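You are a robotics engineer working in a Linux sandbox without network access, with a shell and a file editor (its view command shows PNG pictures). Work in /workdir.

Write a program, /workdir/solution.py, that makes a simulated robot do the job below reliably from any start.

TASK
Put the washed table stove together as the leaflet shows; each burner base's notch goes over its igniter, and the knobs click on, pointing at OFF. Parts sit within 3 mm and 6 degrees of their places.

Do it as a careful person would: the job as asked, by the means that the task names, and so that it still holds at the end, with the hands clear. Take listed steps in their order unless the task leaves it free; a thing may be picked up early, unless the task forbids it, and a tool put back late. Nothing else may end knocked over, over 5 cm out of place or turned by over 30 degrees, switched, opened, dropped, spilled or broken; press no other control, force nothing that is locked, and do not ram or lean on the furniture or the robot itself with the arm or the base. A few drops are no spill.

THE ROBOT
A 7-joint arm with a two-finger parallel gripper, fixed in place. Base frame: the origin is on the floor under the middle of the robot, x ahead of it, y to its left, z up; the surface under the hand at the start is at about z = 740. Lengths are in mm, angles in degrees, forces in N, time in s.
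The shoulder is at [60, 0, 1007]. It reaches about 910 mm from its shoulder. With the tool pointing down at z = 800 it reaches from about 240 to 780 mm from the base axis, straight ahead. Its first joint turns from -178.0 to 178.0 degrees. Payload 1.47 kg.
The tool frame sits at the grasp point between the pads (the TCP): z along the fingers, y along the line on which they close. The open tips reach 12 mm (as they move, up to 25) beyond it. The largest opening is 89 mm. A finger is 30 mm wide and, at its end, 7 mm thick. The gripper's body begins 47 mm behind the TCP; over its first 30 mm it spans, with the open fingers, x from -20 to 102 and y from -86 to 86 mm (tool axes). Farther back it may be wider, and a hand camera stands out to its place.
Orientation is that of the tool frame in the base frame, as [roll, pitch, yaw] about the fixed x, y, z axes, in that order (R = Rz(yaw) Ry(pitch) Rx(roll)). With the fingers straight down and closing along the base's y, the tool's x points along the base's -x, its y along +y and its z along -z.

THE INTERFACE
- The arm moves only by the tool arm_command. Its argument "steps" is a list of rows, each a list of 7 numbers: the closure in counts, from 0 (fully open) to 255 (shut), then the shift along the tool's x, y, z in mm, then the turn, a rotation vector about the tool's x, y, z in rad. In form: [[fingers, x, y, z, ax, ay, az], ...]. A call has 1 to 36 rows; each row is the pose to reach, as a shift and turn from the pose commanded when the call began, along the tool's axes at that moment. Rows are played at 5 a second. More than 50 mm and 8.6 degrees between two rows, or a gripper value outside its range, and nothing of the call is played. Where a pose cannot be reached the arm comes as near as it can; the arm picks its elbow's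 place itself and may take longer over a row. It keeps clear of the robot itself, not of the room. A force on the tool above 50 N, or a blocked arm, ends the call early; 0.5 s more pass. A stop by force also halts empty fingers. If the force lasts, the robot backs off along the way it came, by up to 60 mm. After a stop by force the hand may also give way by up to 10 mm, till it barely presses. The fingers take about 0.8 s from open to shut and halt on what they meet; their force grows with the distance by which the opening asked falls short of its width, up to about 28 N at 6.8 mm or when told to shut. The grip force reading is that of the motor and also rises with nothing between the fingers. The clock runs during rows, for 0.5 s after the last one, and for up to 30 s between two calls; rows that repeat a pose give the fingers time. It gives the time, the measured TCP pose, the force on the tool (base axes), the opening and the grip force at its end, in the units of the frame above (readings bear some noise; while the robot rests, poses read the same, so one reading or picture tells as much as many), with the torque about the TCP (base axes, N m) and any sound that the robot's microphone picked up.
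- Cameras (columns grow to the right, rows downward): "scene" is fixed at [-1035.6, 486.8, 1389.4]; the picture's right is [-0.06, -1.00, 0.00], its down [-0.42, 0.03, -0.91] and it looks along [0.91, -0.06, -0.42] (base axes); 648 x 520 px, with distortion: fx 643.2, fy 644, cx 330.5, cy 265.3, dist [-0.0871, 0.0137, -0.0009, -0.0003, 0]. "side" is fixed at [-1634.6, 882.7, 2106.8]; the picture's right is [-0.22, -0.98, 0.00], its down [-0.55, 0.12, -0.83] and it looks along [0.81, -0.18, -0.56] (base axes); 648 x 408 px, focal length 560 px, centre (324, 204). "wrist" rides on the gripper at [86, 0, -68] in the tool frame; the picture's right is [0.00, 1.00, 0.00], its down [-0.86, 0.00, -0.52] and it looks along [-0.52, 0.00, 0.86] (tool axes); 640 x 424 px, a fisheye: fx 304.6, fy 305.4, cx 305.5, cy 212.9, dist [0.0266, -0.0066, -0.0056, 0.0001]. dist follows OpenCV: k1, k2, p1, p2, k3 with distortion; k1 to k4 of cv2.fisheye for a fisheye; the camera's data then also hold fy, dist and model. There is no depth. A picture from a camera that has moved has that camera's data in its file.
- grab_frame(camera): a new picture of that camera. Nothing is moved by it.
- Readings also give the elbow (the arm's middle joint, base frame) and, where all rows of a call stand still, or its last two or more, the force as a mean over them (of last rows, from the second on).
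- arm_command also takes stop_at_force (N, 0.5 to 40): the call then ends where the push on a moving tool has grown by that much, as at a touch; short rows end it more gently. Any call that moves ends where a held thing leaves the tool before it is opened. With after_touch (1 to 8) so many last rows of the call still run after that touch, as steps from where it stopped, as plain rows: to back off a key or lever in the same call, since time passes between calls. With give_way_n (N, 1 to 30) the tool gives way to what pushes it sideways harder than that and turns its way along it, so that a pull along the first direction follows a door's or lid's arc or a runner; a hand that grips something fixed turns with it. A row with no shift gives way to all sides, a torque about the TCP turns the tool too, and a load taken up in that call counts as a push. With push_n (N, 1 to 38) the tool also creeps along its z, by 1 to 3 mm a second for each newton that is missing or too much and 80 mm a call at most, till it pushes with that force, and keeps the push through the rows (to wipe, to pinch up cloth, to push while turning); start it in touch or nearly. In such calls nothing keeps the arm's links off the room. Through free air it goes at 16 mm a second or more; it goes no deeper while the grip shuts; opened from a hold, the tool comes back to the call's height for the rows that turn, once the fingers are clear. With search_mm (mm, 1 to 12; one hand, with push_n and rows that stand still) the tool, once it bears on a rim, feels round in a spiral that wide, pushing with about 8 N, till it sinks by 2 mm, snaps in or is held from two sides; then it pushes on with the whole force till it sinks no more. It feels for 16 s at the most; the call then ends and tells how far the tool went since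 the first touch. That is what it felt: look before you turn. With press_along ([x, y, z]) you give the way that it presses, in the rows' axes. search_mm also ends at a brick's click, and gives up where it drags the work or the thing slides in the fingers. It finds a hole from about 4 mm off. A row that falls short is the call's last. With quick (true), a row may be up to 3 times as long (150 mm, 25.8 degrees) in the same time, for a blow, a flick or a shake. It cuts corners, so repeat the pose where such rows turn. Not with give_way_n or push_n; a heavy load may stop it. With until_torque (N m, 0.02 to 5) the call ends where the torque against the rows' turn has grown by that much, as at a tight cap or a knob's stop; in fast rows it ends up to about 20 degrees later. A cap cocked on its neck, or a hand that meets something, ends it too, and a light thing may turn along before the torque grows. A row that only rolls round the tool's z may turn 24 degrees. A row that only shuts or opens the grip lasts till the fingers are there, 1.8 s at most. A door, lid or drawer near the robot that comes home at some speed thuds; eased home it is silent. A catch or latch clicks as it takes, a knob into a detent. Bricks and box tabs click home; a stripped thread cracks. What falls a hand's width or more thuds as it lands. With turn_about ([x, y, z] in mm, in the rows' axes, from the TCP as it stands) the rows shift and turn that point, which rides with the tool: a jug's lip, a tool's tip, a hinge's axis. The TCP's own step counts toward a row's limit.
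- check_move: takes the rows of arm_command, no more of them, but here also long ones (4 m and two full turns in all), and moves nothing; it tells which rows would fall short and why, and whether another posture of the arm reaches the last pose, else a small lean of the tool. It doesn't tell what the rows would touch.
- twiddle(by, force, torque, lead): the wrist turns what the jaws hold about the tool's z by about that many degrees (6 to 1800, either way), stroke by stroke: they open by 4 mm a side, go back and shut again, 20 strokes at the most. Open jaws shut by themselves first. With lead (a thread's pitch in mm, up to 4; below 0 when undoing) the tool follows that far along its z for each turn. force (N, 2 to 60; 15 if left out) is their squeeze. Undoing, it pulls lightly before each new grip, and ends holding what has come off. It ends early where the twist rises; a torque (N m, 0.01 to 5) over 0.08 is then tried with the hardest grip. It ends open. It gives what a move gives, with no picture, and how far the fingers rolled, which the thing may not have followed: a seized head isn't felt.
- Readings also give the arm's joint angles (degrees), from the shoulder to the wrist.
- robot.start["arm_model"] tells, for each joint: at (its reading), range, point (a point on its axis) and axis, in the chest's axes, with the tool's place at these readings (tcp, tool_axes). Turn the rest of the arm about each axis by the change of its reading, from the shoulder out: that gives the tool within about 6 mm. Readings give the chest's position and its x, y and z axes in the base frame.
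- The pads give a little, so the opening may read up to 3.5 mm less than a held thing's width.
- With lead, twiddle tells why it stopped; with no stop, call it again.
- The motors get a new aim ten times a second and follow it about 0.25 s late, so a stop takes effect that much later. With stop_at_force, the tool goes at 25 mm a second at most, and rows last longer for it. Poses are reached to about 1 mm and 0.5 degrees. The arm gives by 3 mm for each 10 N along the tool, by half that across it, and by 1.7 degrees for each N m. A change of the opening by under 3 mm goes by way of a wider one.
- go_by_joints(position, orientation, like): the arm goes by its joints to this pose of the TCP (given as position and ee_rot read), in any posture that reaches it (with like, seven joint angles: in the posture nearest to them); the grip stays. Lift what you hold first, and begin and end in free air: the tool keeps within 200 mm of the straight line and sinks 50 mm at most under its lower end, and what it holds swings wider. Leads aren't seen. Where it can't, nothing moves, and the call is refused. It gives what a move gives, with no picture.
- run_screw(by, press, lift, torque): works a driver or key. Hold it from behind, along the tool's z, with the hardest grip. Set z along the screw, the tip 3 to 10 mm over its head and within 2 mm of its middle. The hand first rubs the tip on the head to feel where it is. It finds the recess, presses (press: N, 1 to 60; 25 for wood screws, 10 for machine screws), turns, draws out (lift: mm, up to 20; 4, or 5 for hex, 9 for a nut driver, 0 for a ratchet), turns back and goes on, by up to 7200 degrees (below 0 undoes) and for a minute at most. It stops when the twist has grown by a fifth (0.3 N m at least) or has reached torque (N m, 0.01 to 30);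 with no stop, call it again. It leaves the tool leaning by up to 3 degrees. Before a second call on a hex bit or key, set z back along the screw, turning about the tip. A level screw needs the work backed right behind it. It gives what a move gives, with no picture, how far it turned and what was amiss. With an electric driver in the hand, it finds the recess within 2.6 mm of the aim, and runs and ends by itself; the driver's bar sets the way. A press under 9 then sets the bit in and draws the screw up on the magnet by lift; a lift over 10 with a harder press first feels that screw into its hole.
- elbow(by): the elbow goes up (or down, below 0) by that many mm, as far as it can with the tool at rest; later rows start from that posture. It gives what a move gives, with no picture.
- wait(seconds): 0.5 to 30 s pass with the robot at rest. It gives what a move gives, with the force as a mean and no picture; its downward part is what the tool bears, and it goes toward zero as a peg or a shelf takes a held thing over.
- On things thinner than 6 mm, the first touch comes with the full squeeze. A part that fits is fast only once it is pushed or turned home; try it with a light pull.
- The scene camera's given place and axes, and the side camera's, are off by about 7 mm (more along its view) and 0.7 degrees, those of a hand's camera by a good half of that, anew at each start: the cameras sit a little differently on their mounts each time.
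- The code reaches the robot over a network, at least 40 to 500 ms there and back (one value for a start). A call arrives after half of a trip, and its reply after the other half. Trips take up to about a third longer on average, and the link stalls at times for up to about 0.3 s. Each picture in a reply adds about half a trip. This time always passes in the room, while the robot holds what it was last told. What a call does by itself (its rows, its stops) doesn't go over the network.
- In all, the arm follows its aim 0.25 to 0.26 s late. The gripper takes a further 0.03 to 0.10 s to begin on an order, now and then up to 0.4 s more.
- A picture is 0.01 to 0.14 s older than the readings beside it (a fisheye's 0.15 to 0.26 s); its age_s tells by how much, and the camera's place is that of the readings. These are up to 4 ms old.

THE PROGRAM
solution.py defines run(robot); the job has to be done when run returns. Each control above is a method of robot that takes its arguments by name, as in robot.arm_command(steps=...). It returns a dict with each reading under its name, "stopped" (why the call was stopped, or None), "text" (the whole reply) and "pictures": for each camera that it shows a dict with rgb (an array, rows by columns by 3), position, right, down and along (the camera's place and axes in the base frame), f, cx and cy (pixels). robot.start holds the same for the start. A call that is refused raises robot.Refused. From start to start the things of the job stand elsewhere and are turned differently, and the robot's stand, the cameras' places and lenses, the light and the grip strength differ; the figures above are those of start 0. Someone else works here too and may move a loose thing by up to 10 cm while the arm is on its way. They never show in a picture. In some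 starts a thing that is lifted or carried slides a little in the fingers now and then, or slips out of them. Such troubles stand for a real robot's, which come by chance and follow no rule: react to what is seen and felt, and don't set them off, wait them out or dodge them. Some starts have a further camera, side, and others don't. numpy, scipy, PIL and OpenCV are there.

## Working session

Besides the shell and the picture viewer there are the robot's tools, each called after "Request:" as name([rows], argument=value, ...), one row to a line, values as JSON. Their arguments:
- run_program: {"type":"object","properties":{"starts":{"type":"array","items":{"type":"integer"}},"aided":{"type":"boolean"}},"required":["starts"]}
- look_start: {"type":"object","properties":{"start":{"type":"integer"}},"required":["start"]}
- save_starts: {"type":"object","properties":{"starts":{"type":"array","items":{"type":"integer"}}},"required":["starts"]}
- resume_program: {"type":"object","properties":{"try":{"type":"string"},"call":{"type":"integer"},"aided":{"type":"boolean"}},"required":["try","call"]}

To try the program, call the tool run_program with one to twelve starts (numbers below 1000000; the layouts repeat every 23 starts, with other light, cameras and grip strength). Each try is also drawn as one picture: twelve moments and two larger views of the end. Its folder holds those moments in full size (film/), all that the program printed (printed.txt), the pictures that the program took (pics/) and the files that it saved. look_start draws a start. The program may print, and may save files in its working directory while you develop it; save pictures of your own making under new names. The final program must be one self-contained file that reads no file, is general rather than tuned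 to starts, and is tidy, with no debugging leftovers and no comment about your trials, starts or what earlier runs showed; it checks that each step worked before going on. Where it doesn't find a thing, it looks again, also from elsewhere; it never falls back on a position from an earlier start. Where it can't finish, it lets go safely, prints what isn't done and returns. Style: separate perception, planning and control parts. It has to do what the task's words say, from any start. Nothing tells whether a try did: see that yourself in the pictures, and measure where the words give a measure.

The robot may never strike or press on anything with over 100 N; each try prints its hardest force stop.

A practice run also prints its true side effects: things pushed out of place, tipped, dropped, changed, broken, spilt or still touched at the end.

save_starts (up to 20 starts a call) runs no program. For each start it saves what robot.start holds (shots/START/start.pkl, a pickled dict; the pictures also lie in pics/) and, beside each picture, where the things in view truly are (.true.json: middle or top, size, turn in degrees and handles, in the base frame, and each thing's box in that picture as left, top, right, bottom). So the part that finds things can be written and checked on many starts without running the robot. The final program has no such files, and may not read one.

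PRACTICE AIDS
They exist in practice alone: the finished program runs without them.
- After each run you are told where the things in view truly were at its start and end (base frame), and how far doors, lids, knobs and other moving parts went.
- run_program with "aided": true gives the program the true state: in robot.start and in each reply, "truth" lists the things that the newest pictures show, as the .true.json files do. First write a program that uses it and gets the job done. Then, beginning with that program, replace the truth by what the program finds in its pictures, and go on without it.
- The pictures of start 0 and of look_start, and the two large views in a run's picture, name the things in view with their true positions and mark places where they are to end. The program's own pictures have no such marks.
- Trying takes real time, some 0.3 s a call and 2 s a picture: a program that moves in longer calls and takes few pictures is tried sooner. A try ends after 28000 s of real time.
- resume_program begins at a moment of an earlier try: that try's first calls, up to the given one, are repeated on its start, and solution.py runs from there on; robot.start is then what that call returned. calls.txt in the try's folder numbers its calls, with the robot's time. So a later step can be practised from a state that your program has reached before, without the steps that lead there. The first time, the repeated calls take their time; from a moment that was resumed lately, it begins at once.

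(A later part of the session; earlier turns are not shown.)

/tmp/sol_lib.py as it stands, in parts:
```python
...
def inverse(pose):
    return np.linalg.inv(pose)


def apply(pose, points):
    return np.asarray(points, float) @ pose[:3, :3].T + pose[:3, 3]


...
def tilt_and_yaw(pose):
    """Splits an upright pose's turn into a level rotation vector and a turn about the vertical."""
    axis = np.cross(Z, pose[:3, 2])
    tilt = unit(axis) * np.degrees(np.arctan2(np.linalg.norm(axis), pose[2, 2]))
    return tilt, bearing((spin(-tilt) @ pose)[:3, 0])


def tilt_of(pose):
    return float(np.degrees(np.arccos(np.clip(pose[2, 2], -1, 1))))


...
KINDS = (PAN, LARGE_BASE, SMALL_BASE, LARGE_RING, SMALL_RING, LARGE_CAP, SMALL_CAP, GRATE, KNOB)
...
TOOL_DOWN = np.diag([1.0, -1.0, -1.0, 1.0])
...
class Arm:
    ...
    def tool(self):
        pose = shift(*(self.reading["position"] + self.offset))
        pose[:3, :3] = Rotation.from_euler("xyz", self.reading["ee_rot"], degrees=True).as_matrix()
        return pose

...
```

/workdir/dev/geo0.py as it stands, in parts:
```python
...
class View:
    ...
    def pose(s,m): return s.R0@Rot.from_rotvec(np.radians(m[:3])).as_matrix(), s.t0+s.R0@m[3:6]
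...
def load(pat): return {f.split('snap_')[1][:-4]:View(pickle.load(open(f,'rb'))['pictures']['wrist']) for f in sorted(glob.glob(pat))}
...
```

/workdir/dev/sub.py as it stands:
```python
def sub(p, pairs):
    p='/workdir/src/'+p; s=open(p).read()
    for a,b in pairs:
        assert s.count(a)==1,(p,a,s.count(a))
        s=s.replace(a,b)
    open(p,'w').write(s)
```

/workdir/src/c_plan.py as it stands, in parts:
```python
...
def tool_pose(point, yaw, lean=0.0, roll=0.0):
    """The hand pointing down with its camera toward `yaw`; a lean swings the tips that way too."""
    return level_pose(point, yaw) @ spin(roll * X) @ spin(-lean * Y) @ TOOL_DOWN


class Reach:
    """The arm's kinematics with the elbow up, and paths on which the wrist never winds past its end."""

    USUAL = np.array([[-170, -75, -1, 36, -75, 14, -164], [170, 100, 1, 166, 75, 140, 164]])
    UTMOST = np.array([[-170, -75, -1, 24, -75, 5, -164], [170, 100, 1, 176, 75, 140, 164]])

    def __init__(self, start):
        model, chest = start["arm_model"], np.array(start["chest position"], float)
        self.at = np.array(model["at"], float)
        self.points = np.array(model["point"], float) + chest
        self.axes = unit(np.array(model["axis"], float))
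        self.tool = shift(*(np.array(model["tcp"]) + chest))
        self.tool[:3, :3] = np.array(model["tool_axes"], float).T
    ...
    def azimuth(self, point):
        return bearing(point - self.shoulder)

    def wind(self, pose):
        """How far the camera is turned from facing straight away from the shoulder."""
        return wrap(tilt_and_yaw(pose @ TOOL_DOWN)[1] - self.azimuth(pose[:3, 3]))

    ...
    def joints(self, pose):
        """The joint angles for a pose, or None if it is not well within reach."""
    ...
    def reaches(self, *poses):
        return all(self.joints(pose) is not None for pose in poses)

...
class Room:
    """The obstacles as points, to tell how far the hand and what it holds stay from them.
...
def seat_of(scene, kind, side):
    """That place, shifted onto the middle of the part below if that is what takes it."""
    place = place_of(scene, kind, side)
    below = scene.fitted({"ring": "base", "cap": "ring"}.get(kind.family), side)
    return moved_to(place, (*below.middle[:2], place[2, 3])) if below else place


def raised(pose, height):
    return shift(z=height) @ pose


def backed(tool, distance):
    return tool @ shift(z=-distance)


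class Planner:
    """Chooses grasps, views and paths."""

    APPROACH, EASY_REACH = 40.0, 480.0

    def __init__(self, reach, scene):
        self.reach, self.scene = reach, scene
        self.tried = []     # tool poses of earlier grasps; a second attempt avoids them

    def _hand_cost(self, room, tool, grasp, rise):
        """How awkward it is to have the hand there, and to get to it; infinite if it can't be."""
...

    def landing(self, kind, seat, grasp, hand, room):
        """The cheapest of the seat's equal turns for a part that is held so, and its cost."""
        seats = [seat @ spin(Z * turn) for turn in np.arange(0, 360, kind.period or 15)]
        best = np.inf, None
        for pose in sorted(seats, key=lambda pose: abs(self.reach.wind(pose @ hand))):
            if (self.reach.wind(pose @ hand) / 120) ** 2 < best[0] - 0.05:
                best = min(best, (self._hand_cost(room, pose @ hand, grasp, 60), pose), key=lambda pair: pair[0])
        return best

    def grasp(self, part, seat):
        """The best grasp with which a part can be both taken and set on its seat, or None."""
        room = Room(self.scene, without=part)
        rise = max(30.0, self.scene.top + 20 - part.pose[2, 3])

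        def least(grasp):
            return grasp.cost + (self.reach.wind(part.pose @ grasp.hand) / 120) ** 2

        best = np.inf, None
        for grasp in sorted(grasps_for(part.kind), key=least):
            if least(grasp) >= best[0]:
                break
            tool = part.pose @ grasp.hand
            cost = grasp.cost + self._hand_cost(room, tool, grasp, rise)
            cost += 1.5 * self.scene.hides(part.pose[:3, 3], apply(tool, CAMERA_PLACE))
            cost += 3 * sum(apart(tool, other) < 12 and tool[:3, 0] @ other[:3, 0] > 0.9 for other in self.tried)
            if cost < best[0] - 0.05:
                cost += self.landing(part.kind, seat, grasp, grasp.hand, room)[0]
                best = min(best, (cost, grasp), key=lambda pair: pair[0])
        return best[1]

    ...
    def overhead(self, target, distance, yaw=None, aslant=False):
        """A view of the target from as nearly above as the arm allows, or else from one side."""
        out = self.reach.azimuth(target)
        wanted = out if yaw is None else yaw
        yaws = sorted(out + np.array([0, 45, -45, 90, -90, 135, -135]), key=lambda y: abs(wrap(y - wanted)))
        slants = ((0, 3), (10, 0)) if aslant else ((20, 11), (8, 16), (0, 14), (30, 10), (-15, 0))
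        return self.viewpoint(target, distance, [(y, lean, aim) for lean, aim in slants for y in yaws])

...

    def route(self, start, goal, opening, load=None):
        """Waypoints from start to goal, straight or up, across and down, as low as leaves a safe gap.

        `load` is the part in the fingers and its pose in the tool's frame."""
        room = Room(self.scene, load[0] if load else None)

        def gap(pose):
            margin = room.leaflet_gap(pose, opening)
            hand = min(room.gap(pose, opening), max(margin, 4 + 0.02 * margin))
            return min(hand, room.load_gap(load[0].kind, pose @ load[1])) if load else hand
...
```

```bash
cd /workdir; cat src/d_control.py; sed -n 1,260p src/e_job.py
```

```text
# ======================================================================================
# Control
# ======================================================================================


class Trouble(Exception):
    """A step did not work out; it may be tried again."""


class Stuck(Exception):
    """The job cannot be finished."""


class Arm:
    """Moves the hand in straight lines and takes its pictures.

    Single readings scatter round the commanded pose, so `aim` follows that pose by dead reckoning
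    and is only drawn toward them, the more so the greater its variance `doubt` has grown."""

    MOST_ROWS, ROW_TURN, DRIFT = 34, 7.8, 0.004

    def __init__(self, robot):
        self.robot = robot
        self.reading = robot.start
        self.reach = Reach(robot.start)
        self.mount = np.eye(4)
        self.camera_place, self.offset = CAMERA_PLACE, np.zeros(3)
        self.counts = 0
        self.aim, self.doubt = self.tool, 1.0
        self.snaps = 0

    @property
    def tool(self):
        pose = shift(*(self.reading["position"] + self.offset))
        pose[:3, :3] = Rotation.from_euler("xyz", self.reading["ee_rot"], degrees=True).as_matrix()
        return pose

    @property
    def opening(self):
        return float(self.reading["grip_width"])

    @property
    def roll(self):
        """How far the upper arm has rolled from the posture with the elbow up."""
        return abs(self.reading["joint angles"][2])

    def look(self):
        picture = self.robot.grab_frame(camera="wrist")["pictures"]["wrist"]
        reading = self.tool
        tool = moved_to(reading, picture["position"] - reading[:3, :3] @ self.camera_place)
        return dev_save(View(picture, tool, reading, self.opening, self.mount), picture) #DBG
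        return View(picture, tool, reading, self.opening, self.mount)

    def match_readings(self, views):
        """Takes out the steady offset between the tool's readings and the camera's given places."""
        rows = [np.hstack([view.reading[:3, :3], np.eye(3)]) for view in views] + [0.5 * np.eye(3, 6)]
        gaps = [view.given[:3, 3] - view.reading[:3, 3] for view in views] + [0.5 * CAMERA_PLACE]
        self.camera_place, offset = np.linalg.lstsq(np.vstack(rows), np.concatenate(gaps), rcond=None)[0].reshape(2, 3)
        self.offset = self.offset + offset
        self.aim = shift(*offset) @ self.aim

    def _call(self, control, aim=None, **arguments):
        try:
            self.reading = reading = control(**arguments)
        except self.robot.Refused as refusal:
            raise Trouble(f"a move was refused ({refusal})") from refusal
        self.snaps += "snap" in str(reading.get("heard"))
        miss = inverse(aim) @ self.tool if aim is not None else None
        if miss is None or reading["stopped"] or np.linalg.norm(miss[:3, 3]) > 7 or np.linalg.norm(turn_vector(miss)) > 1.5:
            self.aim, self.doubt = self.tool, 2.0
            return
        way = np.linalg.norm(aim[:3, 3] - self.aim[:3, 3])
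        self.doubt += (self.DRIFT * way) ** 2 + 0.3
        trust = self.doubt / (self.doubt + 1 + way / 50)
        self.aim = aim @ twist(np.r_[trust * miss[:3, 3], 0.35 * turn_vector(miss)])
        self.doubt *= 1 - trust

    def _play(self, poses, **options):
        back = inverse(self.aim)
        rows = [[self.counts, *map(float, local[:3, 3]), *map(float, np.radians(turn_vector(local)))]
                for local in (back @ pose for pose in poses)]
        self._call(self.robot.arm_command, poses[-1], steps=rows, **options)

    def _check_arrival(self, goal, within=8.0):
        if self.reading["stopped"]:
            raise Trouble("the arm was " + self.reading["stopped"])
        miss = inverse(goal) @ self.tool
        if np.linalg.norm(miss[:3, 3]) > within or np.linalg.norm(turn_vector(miss)) > 3:
            raise Trouble("the arm fell short of its aim")

    def follow(self, waypoints, step=45.0, rest=1):
        """Goes through the waypoints; raises Trouble if the arm is stopped or falls short."""
        poses = self.reach.path([self.aim] + list(waypoints), step, self.ROW_TURN)
        while poses:
            back = inverse(self.aim)
            turned = [np.linalg.norm(turn_vector(back @ pose)) > 165 for pose in poses[:self.MOST_ROWS]]
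            count = turned.index(True) if any(turned) else len(turned)
            rows, poses = poses[:count], poses[count:]
            self._play(rows + rows[-1:] * (0 if poses else rest))
            self._check_arrival(rows[-1])

    def probe(self, goal, force, step):
        """Goes slowly toward the goal; tells whether it met something on the way."""
        step = max(step, np.linalg.norm(goal[:3, 3] - self.aim[:3, 3]) / (self.MOST_ROWS - 1))
        poses = self.reach.path([self.aim, goal], step, self.ROW_TURN)
        self._play(poses + poses[-1:], stop_at_force=force)
        if "force" in (self.reading["stopped"] or ""):
            return True
        self._check_arrival(goal, 4 + 0.45 * force)
        return False

    def _push_down(self, poses, force, **options):
        self._play(poses, push_n=force, press_along=(self.aim[:3, :3].T @ -Z).tolist(), **options)
        self.aim = moved_to(self.aim, (*self.aim[:2, 3], self.tool[2, 3]))

    def wiggle_in(self, radius, force):
        """Pushes down lightly while going round in circles that widen and close again."""
        shares = np.linspace(0, 1, self.MOST_ROWS)
        offsets = radial(1440 * shares) * radius * np.sqrt(4 * shares * (1 - shares))[:, None]
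        self._push_down([shift(*offset) @ self.aim for offset in offsets], force)

    def feel_in(self, width, force):
        """Feels round in a spiral for the place where the held part sinks."""
        self._push_down([self.aim] * 3, force, search_mm=width)
        self.aim = self.tool
        log(' feel', self.reading['text'].split('chest axes')[1][56:].split('truth')[0].replace('\n', ' | ')[:260]) #DBG

    def swing_to(self, pose):
        """Goes by the joints, to the posture with the elbow up."""
        angles = Rotation.from_matrix(pose[:3, :3]).as_euler("xyz", degrees=True)
        joints = self.reach.joints(pose)
        if joints is None:
            raise Trouble("the pose is out of reach")
        self._call(self.robot.go_by_joints, position=pose[:3, 3].tolist(), orientation=angles.tolist(), like=joints.tolist())
        self._check_arrival(pose)

    def lift_elbow(self):
        """Brings the elbow back up if it has wandered off to one side."""
        if self.roll > 40:
            log(' elbow', self.reading["joint angles"][2]) #DBG
            with suppress(Trouble):
                self._call(self.robot.elbow, self.aim, by=200)

    def set_opening(self, opening):
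        """Sets the opening for the moves that follow."""
        self.counts = int(np.clip(round((FULL_OPENING + 0.6 - opening) / 0.352), 0, 255))

    def grip(self, opening):
        self.set_opening(opening)
        self._play([self.aim] * 3)


# ======================================================================================
# The job
# ======================================================================================

STEPS = [(kind, side) for kinds in ((PAN, PAN), (LARGE_BASE, SMALL_BASE), (LARGE_RING, SMALL_RING),
                                    (LARGE_CAP, SMALL_CAP), (GRATE, GRATE), (KNOB, KNOB))
         for side, kind in enumerate(kinds)]


def name_of(kind, side):
    return f"the {('left', 'right')[side]} {kind.name}"


@dataclass(eq=False)
class Hold:
    """A part in the fingers."""
    part: Part
    grasp: Grasp
    hand: np.ndarray    # the tool's pose in the part's frame, as last seen
    width: float        # the opening that was read on gripping it


class Job:
    SEARCH_HEIGHT = TABLE_GUESS + 345
    SURVEY = ((390, -90), (380, 130), (0, -170), (-380, 100), (-390, -90))
    WIDER_SURVEY = ((-300, -170), (-300, 0), (-330, 200), (-520, 120), (-520, -120), (-130, -190), (130, -190),
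                    (300, -170), (520, -120), (520, 120), (330, 200), (300, 0), (0, 130))
    ATTEMPTS = 10

    def __init__(self, robot):
        self.arm = Arm(robot)
        self.scene = self.planner = self.hold = None
        self.missed = []    # poses at which the part that is wanted next was not got

    # ---- getting about -----------------------------------------------------------------

    def look(self):
        view = self.arm.look()
        view.scene = self.scene
        return view

    def go_clear_to(self, goal, opening=None):
        arm, hold = self.arm, self.hold
        load = (hold.part, inverse(hold.hand)) if hold else None
        waypoints = self.planner.route(arm.aim, goal, max(arm.opening, opening or 0), load)
        if waypoints is None:
            raise Trouble("no clear way was found")
        if opening:
            arm.set_opening(opening)
        arm.follow(waypoints, rest=2)

    def unroll(self):
        """Brings the arm back to its usual posture; rolled over, its first joint is soon at its end."""
        arm = self.arm
        upright, outer = self.planner.perches(arm.reach.azimuth(arm.aim[:3, 3]))
        with suppress(Trouble):
            self.go_clear_to(upright)
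        if arm.tool[2, 3] > upright[2, 3] - 40:
            with suppress(Trouble):
                arm.swing_to(outer)
        log(' UNROLL', arm.reading["joint angles"]) #DBG

    def travel(self, goal, opening=None):
        if self.arm.roll > 90 and not self.hold:
            self.unroll()
        self.go_clear_to(goal, opening)
        self.arm.lift_elbow()

    def look_from(self, pose):
        """The view from a pose, or None if there is no such pose or no getting there."""
        if pose is None:
            return None
        try:
            self.travel(pose, FULL_OPENING)
        except Trouble:
            log(' NOVIEW', __import__('sys').exc_info()[1]) #DBG
            self.back_off()
            return None
        return self.look()

    def look_down_on(self, target, distance, yaw=None, aslant=False):
        return self.look_from(self.planner.overhead(target, distance, yaw, aslant))

    def back_off(self):
        """Draws the empty hand back if it is close to something."""
        arm = self.arm
        if Room(self.scene).gap(arm.aim, FULL_OPENING) < 12 or arm.aim[2, 3] < self.scene.top + 20:
            with suppress(Trouble):
                arm.follow([backed(arm.aim, 30)], step=10)

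    # ---- the stove ---------------------------------------------------------------------

    def find_stove(self):
        """Looks round from high above the table until the stove is seen."""
        arm = self.arm
        first = float(np.clip(arm.reach.azimuth(arm.tool[:3, 3]), -50, 50))
        if arm.tool[2, 3] < self.SEARCH_HEIGHT - 20:
            with suppress(Trouble):
                arm.follow([moved_to(arm.tool, (*arm.tool[:2, 3], self.SEARCH_HEIGHT))])
        for distance, lean, azimuths in ((450, 10, (-50, -25, 0, 25, 50)), (530, 10, (-80, -40, 0, 40, 80)),
                                         (380, 0, (-60, -30, 0, 30, 60))):
            for azimuth in sorted(azimuths, key=lambda a: abs(a - first)):
                point = arm.reach.shoulder + distance * radial(azimuth)
                with suppress(Trouble):
                    arm.swing_to(tool_pose((*point[:2], self.SEARCH_HEIGHT), azimuth, lean))
                stove = find_bare_stove(arm.look())
                if stove is not None:
                    return stove
        raise Stuck("the stove was not found")

    def measure_stove(self):
        """Places the stove and corrects the camera's mount; gives the views that did it, or none."""
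        scene, views = self.scene, []
        for x, turn, lean, distance in ((0, 0, 18, 250), (-30, 115, 0, 215), (-20, 60, -22, 205),
                                        (20, -60, -22, 205), (30, -115, 0, 215), (0, -60, 25, 220)):
            choices = [(scene.back + turn + more, lean * less, 8) for less in (1, 0.6, 0) for more in (0, 20, -20)]
            views.append(self.look_from(self.planner.viewpoint(scene.at(x, -50), distance, choices)))
        views = [view for view in views if view]
        if len(views) < 3:
            return []
        self.arm.match_readings(views)
        fit = calibrate(scene.stove, views)
        scene.stove, scene.white = fit.pose, white_balance(fit.pose, views)
        log('stove', scene.stove[:3, 3], scene.back, fit.support) #DBG
        return views if fit.support > 0.5 else []

    def check_stove(self):
        """Makes sure that the stove still stands where it did, or follows it; tells whether it has moved."""
        scene = self.scene
        for distance, turn, aslant in ((210, 0, True), (240, 0, False), (300, 45, True)):
            view = self.look_down_on(scene.at(0, -90), distance, scene.back + turn, aslant)
            pose = find_stove_again(scene, view) if view else None
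            if pose is not None:
                moved = max(apart(pose @ shift(x), scene.stove @ shift(x)) for x in BURNER_X) > 1.8
                if moved:
                    scene.move_stove(pose)
                return moved
        raise Trouble("the stove was not seen where it stood")

    # ---- finding the next part ---------------------------------------------------------

    def note_parts(self, found, wanted=None, closer=False):
        """Adds to the loose parts. Those of the wanted kind oust older ones, as do closer sightings of the same."""
        def ousts(new, old):
            return overlap(old, new) and (new.kind is wanted or closer and new.kind is old.kind)

        scene = self.scene
        scene.forget_loose(lambda old: any(ousts(new, old) for new in found))
        scene.parts = [part for part in scene.parts if part.side is not None] + distinct(scene.loose + found)

    def survey(self, spot, distance, wanted=None, aslant=False):
        """Notes the parts that lie on the table round a spot of the stove's frame; gives the view."""
        view = self.look_down_on(self.scene.at(*spot, -STOVE_HEIGHT), distance, aslant=aslant)
        if view:
            self.note_parts(parts_on_table(self.scene, view) + parts_leaning(self.scene, view, wanted), wanted)
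        return view

    def search_round(self, kind, point):
        """Looks for a part that is not where it was, round that place."""
        scene = self.scene
        out = self.arm.reach.azimuth(point)
        for distance, yaw, aslant in ((290, out, False), (270, out + 90, True), (270, out - 90, True)):
            view = self.look_down_on(point, distance, yaw, aslant)
            if view:
                found = parts_on_table(scene, view, point, 150 + kind.radius) + parts_leaning(scene, view, kind)
                if scene.over_stove(point, 40):
                    found += parts_on_stove(scene, view, kind)
                self.note_parts(found, kind)
                log(' round', [(p.kind.name, round(p.support, 2), dev_err(p)) for p in found if p.kind is kind]) #DBG
                if any(part.kind is kind for part in found):
                    return

    def search_everywhere(self, kind, side):
        """Looks over the table and the stove, at one more spot each time that it is asked to go on."""
        scene = self.scene
        log(' EVERYWHERE') #DBG
        for aslant, spots in itertools.product((False, True), (self.SURVEY, self.WIDER_SURVEY)):
            for spot in sorted(spots, key=lambda spot: -np.sign(spot[0] * BURNER_X[side])):
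                self.survey(spot, 280, kind, aslant)
                yield True
            for x in BURNER_X:
                view = self.look_down_on(scene.at(x, -30), 230, scene.back + (45 if spots is self.SURVEY else -45), aslant)
                self.note_parts(parts_on_stove(scene, view, kind) if view else [], kind)
                yield True

    def confirm(self, part, seat):
        """Looks at a part from close by and notes its neighbours; gives the view that bears it out, or None."""
        scene, kind = self.scene, part.kind
        grasp = self.planner.grasp(part, seat)
        yaw = tilt_and_yaw(part.pose @ grasp.hand @ TOOL_DOWN)[1] if grasp else None
        for distance, aslant in ((130, False), (130, True), (185, False)):
            view = self.look_down_on(part.middle, distance + 0.8 * kind.radius, yaw, aslant)
            seen = refit(part, view, scene.white) if view else None
            if seen is None or not scene.could_be_loose(seen):
                continue
            others = [other for other in parts_on_table(scene, view, seen.middle, 110 + kind.radius) if other.support > 0.6]
            log(' first', dev_err(seen), seen.support) #DBG
            if seen.support < 0.75 and any(overlap(other, seen) and other.support > seen.support + 0.15 for other in others):
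                continue
            part.pose, part.support = seen.pose, seen.support
            scene.parts.remove(part)
            self.note_parts(others, closer=True)
            scene.forget_loose(lambda other: overlap(other, part))
            scene.forget_loose(lambda other: scene.over_stove(other.middle) and scene.is_dubious(other))
            scene.parts.append(part)
            scene.boards = board_points(scene, [view], part.middle)
            return view
        scene.parts.remove(part)
        return None

    def misses(self, part):
        return sum(apart(part.pose, pose) < 15 for pose in self.missed)

    def locate(self, kind, side):
        """The loose part of this kind, of two the one on the burner's side, and a close view that shows it."""
        scene = self.scene
        seat, search = place_of(scene, kind, side), self.search_everywhere(kind, side)

        def is_twin(part):
            return scene.still_loose(kind) > 1 and scene.side_of(part.middle) != side

        def rank(part):
            return max(self.misses(part), 1) + scene.is_dubious(part) + 1.5 * is_twin(part), apart(part.pose, seat)

        while len(self.missed) < 25:
            known = [part for part in scene.loose if part.kind is kind]
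            part = min(known, key=rank, default=None)
            # A place that has failed twice may hold a mere likeness, so the search goes on first.
            if (part is None or self.misses(part) == 2 or is_twin(part) and len(known) == 1) and next(search, False):
                continue
            if part is None:
                break
            view = self.confirm(part, seat)
            self.missed.append(part.pose)
            if view:
                return part, view
            log(' gone', dev_err(part)) #DBG
            if self.misses(part) < 5:
                self.search_round(kind, part.middle)
        raise Stuck(f"{name_of(kind, side)} was not found")

    # ---- taking it ---------------------------------------------------------------------

    def approach(self, part, side, first):
        """Brings the open fingers over the part and gives the grasp, once a second view bears it out."""
        scene, planner = self.scene, self.planner
        part.pose = fit_resting(scene, part, [first]).pose
        views = [first]
        for _ in range(3):
            planned, grasp = part.pose, planner.grasp(part, seat_of(scene, part.kind, side))
            if grasp is None:
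                self.arm.reach.limits = Reach.UTMOST
                scene.forget_loose(lambda other: other.support < 0.8 and apart(other.pose, part.pose) < 100)
                self.search_round(part.kind, part.middle)
                raise Trouble("no grasp is in reach and clear")
            self.travel(backed(planned @ grasp.hand, planner.APPROACH), grasp.opening)
            views.append(self.look())
            fit = fit_resting(scene, part, views)
```

```bash
cd /workdir; sed -n 260,530p src/e_job.py; cat dev/hook.py; cat dev/x_steep2.py
```

```text
            fit = fit_resting(scene, part, views)
            log(' second', dev_err(Part(part.kind, fit.pose)), fit.support, fit.seen, 'z', fit.pose[2, 3] - scene.table, 'cost', grasp.cost, grasp.play, 'wind', self.arm.reach.wind(planned @ grasp.hand)) #DBG
            if fit.support < 0.42:
                planner.tried.append(planned @ grasp.hand)
                raise Trouble("it was not seen again where it had been")
            part.pose = fit.pose
            change = inverse(planned) @ part.pose
            if np.linalg.norm(change[:3, 3]) < 2.5 and np.linalg.norm(turn_vector(change)) < 4:
                break
        return grasp

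    def take(self, part, grasp):
        arm = self.arm
        goal = part.pose @ grasp.hand
        self.planner.tried.append(goal)
        arm.follow([backed(goal, self.planner.APPROACH), backed(goal, 26)], step=12, rest=0)
        if arm.probe(goal, 5, 3.5) and (inverse(goal) @ arm.tool)[2, 3] < -2.5:
            raise Trouble("the fingers met something")
        arm.grip(0)
        log(' shut', arm.opening, (inverse(goal) @ arm.tool)[:3, 3], arm.force) #DBG
        if abs(arm.opening - grasp.width) > 3.2:
            arm.grip(max(grasp.opening, arm.opening + 6))
            raise Trouble("the fingers did not close on it")
        view = self.look()
        self.hold = Hold(part, grasp, hand_after_closing(part.kind, view, inverse(part.pose) @ view.tool), arm.opening)
        arm.follow([raised(arm.aim, part.kind.lead_in + 12)], step=8, rest=0)
        self.check_hold()

    def is_holding(self):
        return self.hold is not None and self.arm.opening > 1.2 and abs(self.arm.opening - self.hold.width) < 3

    def check_hold(self):
        if not self.is_holding():
            raise Trouble("it has slipped out")

    def review_hold(self):
        self.check_hold()
        self.hold.hand = hand_after_carrying(self.hold.part.kind, self.look(), self.hold.hand)

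    # ---- setting it down ---------------------------------------------------------------

    def height_over(self, seat):
        self.check_hold()
        return (inverse(seat) @ self.arm.tool @ inverse(self.hold.hand))[2, 3]

    def ease_in(self, seat):
        """Works a part that has stopped on a rim down onto its seat; tells whether it got there."""
        arm = self.arm
        # A pan that lies on a rim tilts in the fingers, so only its miss to the side tells of that.
        miss = seat[:3, 3] - (arm.tool @ inverse(self.hold.hand))[:3, 3]
        if self.hold.part.kind is PAN and np.linalg.norm(miss[:2]) > 1.5:
            arm.probe(shift(*(0.7 * miss[:2]), 0.3) @ arm.aim, 5, 0.6)
            arm.wiggle_in(1.2, 3)
        for radius in (1.5, 1.5, 2.5):
            if self.height_over(seat) > 1.4:
                arm.wiggle_in(radius, 3)
                log(' wiggled', (inverse(seat) @ arm.tool @ inverse(self.hold.hand))[:3, 3]) #DBG
        if self.height_over(seat) > 2.2:
            arm.feel_in(4, 9)
        return self.height_over(seat) < 2.2

    def click_on(self, seat, snaps):
        """Pushes a knob onto its stem; it is on if it has clicked, or if it resists a light pull."""
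        arm = self.arm
        if self.height_over(seat) > 3:
            arm.wiggle_in(1.2, 3)
            log(' wiggled', (inverse(seat) @ arm.tool @ inverse(self.hold.hand))[:3, 3], dev_sound(arm)) #DBG
        if arm.snaps == snaps:
            arm.feel_in(3.5, 18)
        if arm.snaps > snaps:
            return True
        return self.height_over(seat) < 2.2 and arm.probe(raised(arm.aim, 5), 5, 0.5)

    def lower_onto(self, seat):
        """Lowers the held part by touch; tells whether it is home."""
        arm, kind = self.arm, self.hold.part.kind
        goal, snaps = seat @ self.hold.hand, arm.snaps
        arm.follow([raised(goal, kind.lead_in + 4)], step=8, rest=0)
        arm.probe(raised(goal, -3), 3, 1.1)
        log(' down', (inverse(seat) @ arm.tool @ inverse(self.hold.hand))[:3, 3], arm.force, dev_sound(arm)) #DBG
        return self.click_on(seat, snaps) if kind is KNOB else self.ease_in(seat)

    def centre(self, place):
        """Slides a seated part, and with it those below, to the middle of the play that they have."""
        arm = self.arm
        off = place[:3, 3] - (arm.aim @ inverse(self.hold.hand))[:3, 3]
        if np.linalg.norm(off[:2]) > 0.7:
            arm.probe(shift(off[0], off[1], 0.3) @ arm.aim, 6, 0.6)
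            log(' centred', off) #DBG

    def let_go(self):
        arm, hold = self.arm, self.hold
        hold.part.pose = arm.tool @ inverse(hold.hand)
        self.hold = None
        arm.grip(hold.grasp.opening)
        arm.follow([backed(arm.aim, self.planner.APPROACH)], step=10, rest=2)

    def set_down(self, side):
        """Carries the held part to its seat and leaves it there; tells whether it was felt to be home."""
        arm, scene, hold = self.arm, self.scene, self.hold
        kind = hold.part.kind
        seat = self.planner.landing(kind, seat_of(scene, kind, side), hold.grasp, hold.grasp.hand, Room(scene, hold.part))[1]
        if seat is None:
            raise Trouble("there is no room to set it down")
        hover = kind.lead_in + 15
        self.travel(raised(seat @ hold.hand, hover))
        for again in (True, True, False):
            self.review_hold()
            home = self.lower_onto(seat)
            if home or not again:
                break
            arm.follow([raised(arm.aim, hover - self.height_over(seat))], step=5, rest=2)
        if home and kind.family in ("base", "ring", "cap"):
            self.centre(place_of(scene, kind, side))
        self.let_go()
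        return home

    # ---- checking ----------------------------------------------------------------------

    def inspect(self, part, side, views):
        """Views a part that should be in its place, from more sides if need be; tells whether it is."""
        kind, place = part.kind, place_of(self.scene, part.kind, side)
        yaw = tilt_and_yaw(self.arm.aim @ TOOL_DOWN)[1]
        more = (self.look_down_on(part.middle, 125 + 0.8 * kind.radius, yaw + turn, aslant)
                for turn, aslant in ((0, False), (60, True), (-60, True), (120, True), (-120, False)))
        good = []
        for view in itertools.chain(views, more):
            if view and fit_placed(part, place, [view]).support > 0.55:
                good.append(view)
                if len(good) >= 2:
                    fit = fit_placed(part, place, good)
                    part.pose = fit.pose
                    log(' check', is_seated(kind, fit.pose, place), (inverse(place) @ fit.pose)[:3, 3], tilt_of(fit.pose), wrap(tilt_and_yaw(inverse(place) @ fit.pose)[1], kind.period or 1e-3), fit.support, dev_err(Part(kind, fit.pose))) #DBG
                    if is_seated(kind, fit.pose, place):
                        return True
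                    if len(good) >= 3:
                        break
        return False

    def audit(self):
        """Looks over the parts that lie on top; those that are out of place count as loose again."""
        scene = self.scene
        for side in (0, 1):
            stack = [scene.fitted(family, side) for family in ("cap", "ring", "base", "pan")]
            for part in filter(None, (next(filter(None, stack), None), scene.fitted("grate", side))):
                log('-- audit', part.kind.name, side) #DBG
                if not self.inspect(part, side, []):
                    print(f"On looking again, {name_of(part.kind, side)} is not in its place.")
                    part.side = None

    # ---- getting out of trouble --------------------------------------------------------

    def put_back(self):
        """Sets the held part down where it came from, or else on whatever is below it."""
        arm, hold = self.arm, self.hold
        origin = hold.part.pose @ hold.hand
        try:
            if apart(arm.aim, origin) > 6:
                arm.follow([raised(arm.aim, 20)], step=8)
                self.travel(raised(origin, 30))
            arm.probe(raised(origin, -3), 4, 2)
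        except Trouble:
            with suppress(Trouble):
                arm.probe(raised(arm.aim, self.scene.table - (arm.aim @ inverse(hold.hand))[2, 3]), 4, 3)
        self.let_go()

    def seek_fallen(self):
        """Looks for a part that has slipped out, below the hand and back where it was taken."""
        arm, hold = self.arm, self.hold
        here, origin = arm.tool @ inverse(hold.hand), hold.part.pose
        log(' lost at', apply(inverse(self.scene.stove), here[:3, 3]), 'from', apply(inverse(self.scene.stove), origin[:3, 3])) #DBG
        self.hold = None
        arm.grip(hold.grasp.opening)
        self.back_off()
        self.scene.parts.remove(hold.part)
        for pose in [here, origin] if apart(here, origin) > 80 else [origin]:
            self.search_round(hold.part.kind, np.r_[pose[:2, 3], self.scene.table + 20])

    def free_hand(self):
        """Leaves the hand empty and clear of things."""
        with suppress(Trouble):
            if self.hold:
                self.arm.grip(0)
                if self.is_holding():
                    self.put_back()
                else:
                    self.seek_fallen()
        self.back_off()

    def withdraw(self):
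        arm = self.arm
        self.free_hand()
        point = self.scene.at(0, -40, 170)
        try:
            self.travel(tool_pose(point, arm.reach.azimuth(point) + np.clip(arm.reach.wind(arm.aim), -90, 90)), FULL_OPENING)
        except Trouble:
            with suppress(Trouble):
                arm.follow([raised(arm.aim, max(0.0, point[2] - arm.aim[2, 3]))])

    # ---- the steps ---------------------------------------------------------------------

    def begin(self):
        for _ in range(3):
            self.scene = Scene(self.find_stove())
            self.planner = Planner(self.arm.reach, self.scene)
            views = self.measure_stove()
            if views:
                views += filter(None, [self.survey(spot, 330) for spot in self.SURVEY])
                self.scene.leaflet = find_leaflet(self.scene, views)
                return
        raise Stuck("the stove could not be measured")

    def put(self, kind, side):
        part, view = self.locate(kind, side)
        self.take(part, self.approach(part, side, view))
        self.missed.clear()
        home = self.set_down(side)
        self.arm.reach.limits = Reach.USUAL
        seated = self.inspect(part, side, [self.look()])
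        # A knob that has clicked is fast, and must not be pulled off for another try.
        done = home if kind is KNOB else seated
        if done:
            part.side = side
        # A pan sits as flat beside its burner as round it, so there the stove is checked as well.
        if (kind is PAN or not seated) and self.check_stove():
            self.audit()
        if not done:
            raise Trouble("it is not seated")

    def steps_left(self):
        return [(kind, side) for kind, side in STEPS if not (self.scene and self.scene.fitted(kind.family, side))]

    def assemble(self):
        attempts = Counter()
        while self.steps_left():
            step = self.steps_left()[0]
            attempts[step] += 1
            if attempts[step] > self.ATTEMPTS:
                raise Stuck(f"{name_of(*step)} could not be put in place")
            log('==', step[0].name, step[1], self.arm.reading['time_s'], len(self.scene.parts)) #DBG
            try:
                self.put(*step)
                if not self.steps_left():
                    self.check_stove()
                    self.audit()
            except Trouble as trouble:
                print(f"Trouble with {name_of(*step)}: {trouble}.")
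                log(' TROUBLE', trouble) #DBG
                self.free_hand()


def run(robot):
    job = Job(robot)
    try:
        job.begin()
        job.assemble()
    except Stuck as reason:
        print(f"Giving up: {reason}.")
    if job.scene:
        job.withdraw()
    left = job.steps_left()
    print("Not done: " + ", ".join(name_of(*step) for step in left) + "." if left else "The stove is put together.")

import pickle as _pk, time as _tm
np.set_printoptions(suppress=True,linewidth=200,precision=2)
_N=[0]; _TRUTH=[None]
def dev_save(v,pic):
    v.n=_N[0]; _pk.dump(dict(pic=pic,tool=v.tool,reading=v.reading,opening=v.opening,mount=v.mount.copy(),truth=_TRUTH[0]),open('v%03d.pkl'%_N[0],'wb')); _N[0]+=1; return v
class _Spy:
    def __init__(s,r): s._r=r
    def __getattr__(s,k): return getattr(s._r,k)
    def grab_frame(s,**k):
        r=s._r.grab_frame(**k); _TRUTH[0]=r.get('truth'); return r
_oinit=Arm.__init__
Arm.__init__=lambda s,r:_oinit(s,_Spy(r))
_LOG=open('log.txt','w')
def log(*a):
    def f(x):
        if isinstance(x,(float,np.floating)): return '%.2f'%x
        if isinstance(x,(np.ndarray,list,tuple)):
            try: return '['+' '.join('%.1f'%v if abs(v)>=1 else '%.2f'%v for v in np.ravel(x))+']'
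            except Exception: return str(x)
        return str(x)
    _LOG.write('v%d '%(_N[0]-1)+' '.join(f(x) for x in a)+'\n'); _LOG.flush()
def dev_err(p):
    c=[t for t in _TRUTH[0] or [] if t['name']==p.kind.name]
    if not c: return 't%.1f'%tilt_of(p.pose)
    t=min(c,key=lambda t:np.linalg.norm(p.middle-t['centre'])); d=p.middle-t['centre']
    dy=wrap(tilt_and_yaw(p.pose)[1]-t['yaw']+{'base':90,'knob':-90}.get(p.kind.family,0),p.kind.period or 1e-3)
    return 'err(%.1f %.1f %.1f y%.0f t%.1f/%d)'%(*d,dy,tilt_of(p.pose),t['tilt'])
def dev_rel(tool,hand,fit):
    a=inverse(hand); b=inverse(tool)@fit.pose
    return 'rel(%.2f %.2f %.2f | %.1f %.1f %.1f s%.2f v%.2f)'%(*(b[:3,3]-a[:3,3]),*turn_vector(b@inverse(a)),fit.support,fit.seen)
def dev_sound(arm):
    r=arm.reading; return str({k:v for k,v in r.items() if k=='heard' and not k.startswith(('stopped','joints allow')) and k not in ('mean force','time_s','position','ee_rot','wrist_force','torque','grip_width','grasp_force','joint angles','elbow','chest position','chest axes','text','pictures','truth') and v})
_CALLS=open('texts.txt','w')
_oplay=Arm._play
def _dplay(self,poses,**o):
    _oplay(self,poses,**o); r=self.reading
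    _CALLS.write('v%d rows %d %s | %s\n'%(_N[0]-1,len(poses),o,' | '.join(l for l in r['text'].split('\n') if not l.startswith(('chest','joints allow','elbow','truth')))[:1100])); _CALLS.flush()
Arm._play=_dplay
_FITS=[]
def _rec(name):
    f=globals()[name]
    def g(*a,**k):
        r=f(*a,**k)
        import sys as _s
        if _s._getframe(1).f_code.co_name not in ('spot_parts',):
            vs=a[2] if name=='fit_part' else [a[1]]
            _FITS.append((name,a[0].name,[v.n for v in vs],a[1] if name=='fit_part' else a[2],r.pose)); _pk.dump(_FITS,open('fits.pkl','wb'))
        return r
    globals()[name]=g
_rec('fit_part'); _rec('fit_held')

Arm.force=property(lambda s: np.array(s.reading.get("mean force") or s.reading["wrist_force"], float))

_MOV=[]
_ocall=Arm._call
def _dcall(self,control,aim=None,**k):
    before=self.aim.copy(); _ocall(self,control,aim,**k); r=self.reading
    _MOV.append((before,aim,self.tool,self.aim.copy(),r['stopped'],'out of reach' in r['text'],{a:(b if a!='steps' else len(b)) for a,b in k.items()})); _pk.dump(_MOV,open('moves.pkl','wb'))
Arm._call=_dcall

_ograsp=Planner.grasp
_G=[0]
def _dgrasp(self,part,seat):
    r=_ograsp(self,part,seat)
    if r is None:
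        sc=self.scene
        _pk.dump(dict(stove=sc.stove,leaflet=sc.leaflet,boards=sc.boards,parts=[(p.kind.name,p.pose,p.support,p.side,p is part) for p in sc.parts],seat=seat,tried=self.tried),open('nograsp%03d.pkl'%(_N[0]-1),'wb'))
        log(' NOGRASP',part.kind.name,part.pose[:3,3],[(p.kind.name,np.round(p.pose[:3,3]).tolist(),round(float(p.support),2)) for p in sc.loose if p is not part and apart(p.pose,part.pose)<130].__repr__())
    return r
Planner.grasp=_dgrasp
_olocate=Job.locate
def _dlocate(self,kind,side):
    log(' known',[(np.round(p.pose[:3,3]).tolist(),round(float(p.support),2)) for p in self.scene.loose if p.kind is kind].__repr__())
    return _olocate(self,kind,side)
Job.locate=_dlocate

_ogf=grasps_for
_WANT=[None]
def grasps_for(kind):
    gs=_ogf(kind)
    if kind is GRATE:
        rolls = (0, 10, -10, 20, -20)
        keys=list(itertools.product((45, 135, 225, 315), (180, 0), rolls + (30, 40), rolls))
        for g,k in zip(gs,keys):
            g.key=k; g.cost=0 if (k[1],k[2],abs(k[3]))==_WANT[0] else 20+g.cost
    else:
        for g in gs:
            t=tilt_of(g.hand@TOOL_DOWN); g.key=round(t); g.cost=g.cost-8 if t>30 else 20+g.cost
    return gs
_otake=Job.take
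def _take(self,part,grasp):
    print('take',part.kind.name,grasp.key,'width',grasp.width); _otake(self,part,grasp)
Job.take=_take
def run(robot):
    job=Job(robot); arm=job.arm; job.begin(); sc=job.scene
    W=[(180,40,20),(180,30,20),(180,20,20),(180,40,0),(0,30,10),(0,40,0)]
    todo=[(GRATE,i%2,w) for i,w in enumerate(W)]+[(KNOB,0,None),(KNOB,1,None)]
    for kind,side,w in todo:
        _WANT[0]=w; old=sc.fitted(kind.family,side)
        if old: old.side=None
        job.planner.tried.clear()
        for attempt in range(3):
            try:
                log('==',kind.name,side,w); job.put(kind,side); print('  ok'); break
            except Trouble as e:
                print('  trouble:',str(e)[:60]); job.free_hand()
            except Stuck as e:
                print('  stuck:',e); job.missed.clear(); break
    job.withdraw()
```

```bash
cd /workdir; cat dev/sub.py; cat dev/t61.py; ls /tmp/ng /tmp/ng2 | head -80; cat dev/x_drop.py; ls; ls tries 2>/dev/null | tail -5
```

```text
def sub(p, pairs):
    p='/workdir/src/'+p; s=open(p).read()
    for a,b in pairs:
        assert s.count(a)==1,(p,a,s.count(a))
        s=s.replace(a,b)
    open(p,'w').write(s)
from lib import *
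for f in sorted(glob.glob('/tmp/ng2/*.pkl')+glob.glob('/tmp/ng/*.pkl'))[int(sys.argv[1])::2]:
    s,sc,p,side,at=pickle.load(open(f,'rb'))
    K={k.name:k for k in KINDS}
    for q in sc.parts: q.kind=K[q.kind.name]
    S=pickle.load(open(f'/workdir/shots/{s}/start.pkl','rb')); P=Planner(Reach(S),sc)
    seat=seat_of(sc,p.kind,side); g=P.grasp(p,seat); how='usual'
    if g is None: P.reach.limits=Reach.UTMOST; g=P.grasp(p,seat); how='utmost'
    l=apply(inverse(sc.stove),p.pose[:3,3]); more=''
    if g is None:
        room=Room(sc,p); rise=max(30.0, sc.top + 20 - p.pose[2, 3])
        how='NONE picks %d'%sum(P._hand_cost(room,p.pose@g.hand,g,rise)<99 for g in grasps_for(p.kind))
    else:
        k=p.kind; tool=p.pose@g.hand; at=tool_pose(sc.at(0,-40,170),P.reach.azimuth(sc.at(0,-40)))
        v=P.overhead(p.middle,130+0.8*k.radius,tilt_and_yaw(tool@TOOL_DOWN)[1])
        if v is None or P.route(at,v,89) is None: more+=' NOVIEW'
        else: at=v
        if P.route(at,backed(tool,40),89) is None: more+=' NOAPP'
        land=P.landing(k,seat,g,g.hand,Room(sc,p))[1]
        if P.route(raised(tool,k.lead_in+12),raised(land@g.hand,k.lead_in+15),g.width,(p,inverse(g.hand))) is None: more+=' NOCARRY'
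        if how=='usual' and not more: continue
        more+=' lean %.0f '%tilt_of(g.hand@TOOL_DOWN)+str(P.reach.joints(tool).round()[3:6])
    print(f[5:-4],'(%.0f,%.0f t%.0f r%.0f)'%(l[0],l[1],tilt_of(p.pose),np.linalg.norm((p.pose[:3,3]-P.reach.shoulder)[:2])),how,more,flush=True)
/tmp/ng:
0_11_grate0_0.pkl
0_12_cap0_1.pkl
0_12_pan0_0.pkl
0_12_pan0_1.pkl
11_12_cap1_0.pkl
11_13_ring1_0.pkl
13_0_knob1_9.pkl
14_11_grate1_0.pkl
15_11_knob0_1.pkl
20_11_cap1_0.pkl
21_11_grate0_0.pkl
21_11_pan0_1.pkl
21_12_cap0_1.pkl
21_12_grate0_1.pkl
21_13_pan0_1.pkl
22_11_pan0_0.pkl
22_12_knob1_1.pkl
22_12_pan0_0.pkl
2_11_cap0_0.pkl
2_11_grate0_1.pkl
2_11_ring1_0.pkl
2_12_grate0_1.pkl
3_12_cap0_0.pkl
3_12_grate0_0.pkl
3_12_grate0_1.pkl
3_13_grate0_1.pkl
4_13_cap0_1.pkl
7_11_cap0_0.pkl
7_11_grate0_0.pkl
7_12_grate0_1.pkl
8_12_grate1_1.pkl
8_13_cap1_1.pkl
8_13_grate1_0.pkl
8_13_grate1_1.pkl

/tmp/ng2:
0_knob1_9.pkl
11_knob1_4.pkl
11_ring1_4.pkl
13_knob1_7.pkl
13_ring1_1.pkl
15_knob1_11.pkl
15_knob1_2.pkl
17_knob1_4.pkl
18_knob1_1.pkl
18_knob1_2.pkl
18_knob1_5.pkl
18_ring1_1.pkl
18_ring1_10.pkl
18_ring1_8.pkl
1_knob1_4.pkl
22_knob1_12.pkl
22_knob1_2.pkl
22_knob1_3.pkl
22_knob1_9.pkl
3_knob1_3.pkl
4_knob1_1.pkl
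4_knob1_2.pkl
4_ring1_2.pkl
5_ring1_1.pkl
6_knob1_2.pkl
9_ring1_6.pkl

def _truth(kind, near):
    c=[t for t in _TRUTH[0] or [] if t['name']==kind.name]
    return min(c,key=lambda t:np.linalg.norm(np.array(t['centre'][:2])-near[:2])) if c else None
def run(robot):
    job=Job(robot); arm=job.arm; job.begin(); sc=job.scene
    rng=np.random.default_rng(int(abs(sc.stove[0,3])))
    for kind,side in ((PAN,0),(PAN,1),(GRATE,0),(GRATE,1)):
        for rep in range(3):
            try:
                old=sc.fitted(kind.family,side)
                if old: old.side=None
                part,view=job.locate(kind,side); job.planner.tried.clear(); job.take(part,job.approach(part,side,view)); job.missed.clear()
                h=job.hold; x=(200+rng.uniform(-0.1,0.7)*kind.radius)*(2*side-1); y=rng.uniform(-40,60)
                pose=moved_to(part.pose,sc.at(x,y,rng.uniform(30,60)))
                job.travel(pose@h.hand); arm.grip(30); job.seek_fallen()
                t=_truth(kind,sc.at(x,y)); print(kind.name,side,'dropped at %.0f %.0f ->'%(x,y),t and (apply(inverse(sc.stove),t['centre']).round(),t['tilt']))
                log('DROPPED',t and t['tilt'])
                if t and t['tilt']>100: break
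            except (Trouble,Stuck) as e:
                print(' setup:',str(e)[:60]); job.free_hand(); job.missed.clear(); break
            ok=False
            for attempt in range(4):
                try:
                    job.put(kind,side); ok=True; break
                except Trouble as e:
                    print('  trouble:',str(e)[:60]); job.free_hand()
                except Stuck as e:
                    print('  stuck:',e); job.missed.clear(); break
            print('  recovered' if ok else '  FAILED', arm.reading['time_s'])
            if not ok: break
    job.withdraw()
dev
pics
runs
shots
solution.py
src
src_bak_0006
src_bak_0245
src_bak_v3
start0
tab.py
```

```bash
cd /workdir/dev; cat > /tmp/e1.py <<'EOF'
from sub import sub
sub('c_plan.py',[
('''    USUAL = np.array([[-170, -75, -1, 36, -75, 14, -164], [170, 100, 1, 166, 75, 140, 164]])
''','''    # The lowest and highest joint angles to plan with: as a rule, and where nothing else will do.
    USUAL = np.array([[-170, -75, -1, 36, -75, 14, -164], [170, 100, 1, 166, 75, 140, 164]])
'''),
('''class Planner:
    """Chooses grasps, views and paths."""
''','''def stretching(plan):
    """Lets a planner's method that finds nothing try again with the arm more stretched or folded."""
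    def attempt(planner, *arguments):
        found = plan(planner, *arguments)
        if found is None:
            planner.reach.limits = Reach.UTMOST
            found = plan(planner, *arguments)
            planner.reach.limits = Reach.USUAL
        return found
    return attempt


class Planner:
    """Chooses grasps, views and paths."""
'''),
('''    def landing(self, kind, seat, grasp, hand, room):
''','''    def _cheapest_turn(self, room, kind, seat, grasp):
'''),
('''        for pose in sorted(seats, key=lambda pose: abs(self.reach.wind(pose @ hand))):
            if (self.reach.wind(pose @ hand) / 120) ** 2 < best[0] - 0.05:
                best = min(best, (self._hand_cost(room, pose @ hand, grasp, 60), pose), key=lambda pair: pair[0])
        return best

    def grasp(self, part, seat):
''','''        for pose in sorted(seats, key=lambda pose: abs(self.reach.wind(pose @ grasp.hand))):
            if (self.reach.wind(pose @ grasp.hand) / 120) ** 2 < best[0] - 0.05:
                best = min(best, (self._hand_cost(room, pose @ grasp.hand, grasp, 60), pose), key=lambda pair: pair[0])
        return best

    @stretching
    def landing(self, part, seat, grasp):
        """The pose in which to set a held part on its seat, or None."""
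        return self._cheapest_turn(Room(self.scene, without=part), part.kind, seat, grasp)[1]

    @stretching
    def grasp(self, part, seat):
'''),
('''self.landing(part.kind, seat, grasp, grasp.hand, room)[0]''','''self._cheapest_turn(room, part.kind, seat, grasp)[0]'''),
('''    def route(self, start, goal, opening, load=None):
''','''    @stretching
    def route(self, start, goal, opening, load=None):
'''),
])
sub('e_job.py',[
('''                self.arm.reach.limits = Reach.UTMOST
''',''),
('''        self.arm.reach.limits = Reach.USUAL
''',''),
('''self.planner.landing(kind, seat_of(scene, kind, side), hold.grasp, hold.grasp.hand, Room(scene, hold.part))[1]''','''self.planner.landing(hold.part, seat_of(scene, kind, side), hold.grasp)'''),
])
EOF
PYTHONPATH=. python3 /tmp/e1.py; cat lib.py | head -30; grep -n "landing" ../src/*.py
cat > t62.py <<'EOF'
from lib import *
for f in sorted(glob.glob('/tmp/ng2/*.pkl')+glob.glob('/tmp/ng/*.pkl'))[int(sys.argv[1])::2]:
    s,sc,p,side,at=pickle.load(open(f,'rb'))
    K={k.name:k for k in KINDS}
    for q in sc.parts: q.kind=K[q.kind.name]
    S=pickle.load(open(f'/workdir/shots/{s}/start.pkl','rb')); P=Planner(Reach(S),sc)
    t0=time.time()
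    seat=seat_of(sc,p.kind,side); g=P.grasp(p,seat); t0=time.time()-t0
    l=apply(inverse(sc.stove),p.pose[:3,3]); more=''
    if g is None: how='NONE'
    else:
        k=p.kind; tool=p.pose@g.hand; at=tool_pose(sc.at(0,-40,170),P.reach.azimuth(sc.at(0,-40)))
        how='usual' if P.reach.reaches(tool,backed(tool,40)) else 'utmost'
        v=P.overhead(p.middle,130+0.8*k.radius,tilt_and_yaw(tool@TOOL_DOWN)[1])
        if v is None or P.route(at,v,89) is None: more+=' NOVIEW'
        else: at=v
        if P.route(at,backed(tool,40),89) is None: more+=' NOAPP'
        land=P.landing(p,seat,g)
        if P.route(raised(tool,k.lead_in+12),raised(land@g.hand,k.lead_in+15),g.width,(p,inverse(g.hand))) is None: more+=' NOCARRY'
        if how=='usual' and not more: continue
        P.reach.limits=Reach.UTMOST
        more+=' lean %.0f '%tilt_of(g.hand@TOOL_DOWN)+str(P.reach.joints(tool).round()[3:6])
    print(f[5:-4],'(%.0f,%.0f t%.0f r%.0f)'%(l[0],l[1],tilt_of(p.pose),np.linalg.norm((p.pose[:3,3]-P.reach.shoulder)[:2])),how,more,'%.1fs'%t0,flush=True)
EOF
nproc; (timeout 550 python3 t62.py 0 > /tmp/o0 2>&1 & timeout 550 python3 t62.py 1 > /tmp/o1 2>&1; wait); cat /tmp/o0 /tmp/o1
```

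```text
import sys,os; sys.path.insert(0,'/workdir'); os.environ['OMP_NUM_THREADS']='1'
import glob,pickle,time,importlib.util
_src=''.join(l for f in sorted(glob.glob('/workdir/src/[a-z]_*.py')) for l in open(f) if not l.rstrip().endswith('#DBG'))
open('/tmp/sol_lib.py','w').write(_src) if not os.path.exists('/tmp/sol_lib.py') or open('/tmp/sol_lib.py').read()!=_src else None
sys.path.insert(0,'/tmp')
from sol_lib import *
np.set_printoptions(suppress=True,linewidth=200,precision=2)
def loadv(run,n,mount=None):
    d=pickle.load(open(f'{run}/v{n:03d}.pkl','rb')); v=View(d['pic'],d['tool'],d.get('reading'),d['opening'],d['mount'] if mount is None else mount); v.truth=d['truth']; v.n=n; v.extra=d; return v
def loadrun(run):
    c=pickle.load(open(run+'/cal.pkl','rb')); V=[loadv(run,n,c['mount']) for n in c['n']]
    T={}
    for v in V:
        for t in v.truth or []: T[(t['name'],tuple(t['centre']))]=t
    return c['stove'],V,list(T.values())
def tile(ims,cols,out):
    h=max(i.shape[0] for i in ims); w=max(i.shape[1] for i in ims)
    ims=[np.pad(np.clip(i,0,255).astype(np.uint8),((0,h-i.shape[0]),(0,w-i.shape[1]),(0,0))) for i in ims]
    while len(ims)%cols: ims.append(ims[0]*0)
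    cv2.imwrite(out,np.vstack([np.hstack(ims[i:i+cols]) for i in range(0,len(ims),cols)])[...,::-1])
KN={k.name:k for k in KINDS}
def overlay(v,kind,pose,size=420,margin=1.25,dots=True):
    S=placed(outline_of(kind)(apply(inverse(pose),v.eye)),pose); px=v.project(S[:,:3])
    c=(px.min(0)+px.max(0))/2; h=max((px.max(0)-px.min(0)).max()/2*margin,30); k=size/2/h
    M=np.array([[k,0,size/2-k*c[0]],[0,k,size/2-k*c[1]]]); im=cv2.warpAffine(v.image,M,(size,size),flags=cv2.INTER_CUBIC).clip(0,255).astype(np.uint8)
    off,_,seen,found=match_edges(v,S,1.5)
    if dots:
      for p,s,f,o in zip(px@M[:,:2].T+M[:,2],seen,found,off):
        cv2.circle(im,tuple(np.round(p*16).astype(int)),20,(0,0,255) if not s else (0,255,0) if f and abs(o)<1 else (255,0,0),-1,cv2.LINE_AA,4)
    cv2.putText(im,str(v.n),(4,16),0,0.55,(255,0,255),2); return im
../src/c_plan.py:291:    def landing(self, part, seat, grasp):
../src/e_job.py:360:        seat = self.planner.landing(hold.part, seat_of(scene, kind, side), hold.grasp)
2
ng/21_12_cap0_1 (-278,222 t0 r846) utmost  lean 36 [ 26. -20.  37.] 30.6s
ng/22_12_knob1_1 (144,-192 t0 r275) utmost  lean 20 [172. -56.  20.] 9.8s
ng/2_11_cap0_0 (-311,167 t14 r817) NONE  37.3s
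ng/3_12_cap0_0 (-192,134 t0 r732) NONE  10.9s
ng/8_12_grate1_1 (519,174 t4 r918) NONE  13.3s
ng/8_13_grate1_0 (489,196 t3 r919) NONE  11.5s
ng2/13_ring1_1 (200,-175 t0 r333) NONE  11.0s
ng2/18_knob1_1 (153,-174 t0 r293) utmost  lean 10 [173.   9.   7.] 10.4s
ng2/18_knob1_5 (129,-203 t0 r266) utmost  lean 5 [174.   4.  18.] 9.5s
ng2/1_knob1_4 (39,-173 t0 r345) utmost  lean 10 [163.   7.   8.] 10.6s
ng2/22_knob1_2 (107,-178 t0 r294) utmost  lean 10 [173.   6.   7.] 8.7s
ng2/22_knob1_9 (220,-179 t20 r293) utmost  lean 20 [174.  -9.  10.] 6.6s
ng2/6_knob1_2 (196,-173 t0 r359) NONE  13.6s
ng/11_13_ring1_0 (192,-177 t0 r349) NONE  11.2s
ng/7_11_cap0_0 (-324,166 t0 r829) NONE  22.4s
ng2/17_knob1_4 (202,-177 t0 r351) NONE  13.1s
ng2/18_knob1_2 (160,-177 t0 r289) utmost  lean 10 [173.  20.   8.] 9.3s
ng2/18_ring1_1 (150,-187 t0 r279) utmost  lean 10 [174.  25.   9.] 7.2s
ng2/3_knob1_3 (163,-178 t0 r333) utmost  lean 10 [165.  -6.  10.] 10.3s
ng2/9_ring1_6 (203,132 t0 r663) NONE  13.2s
```

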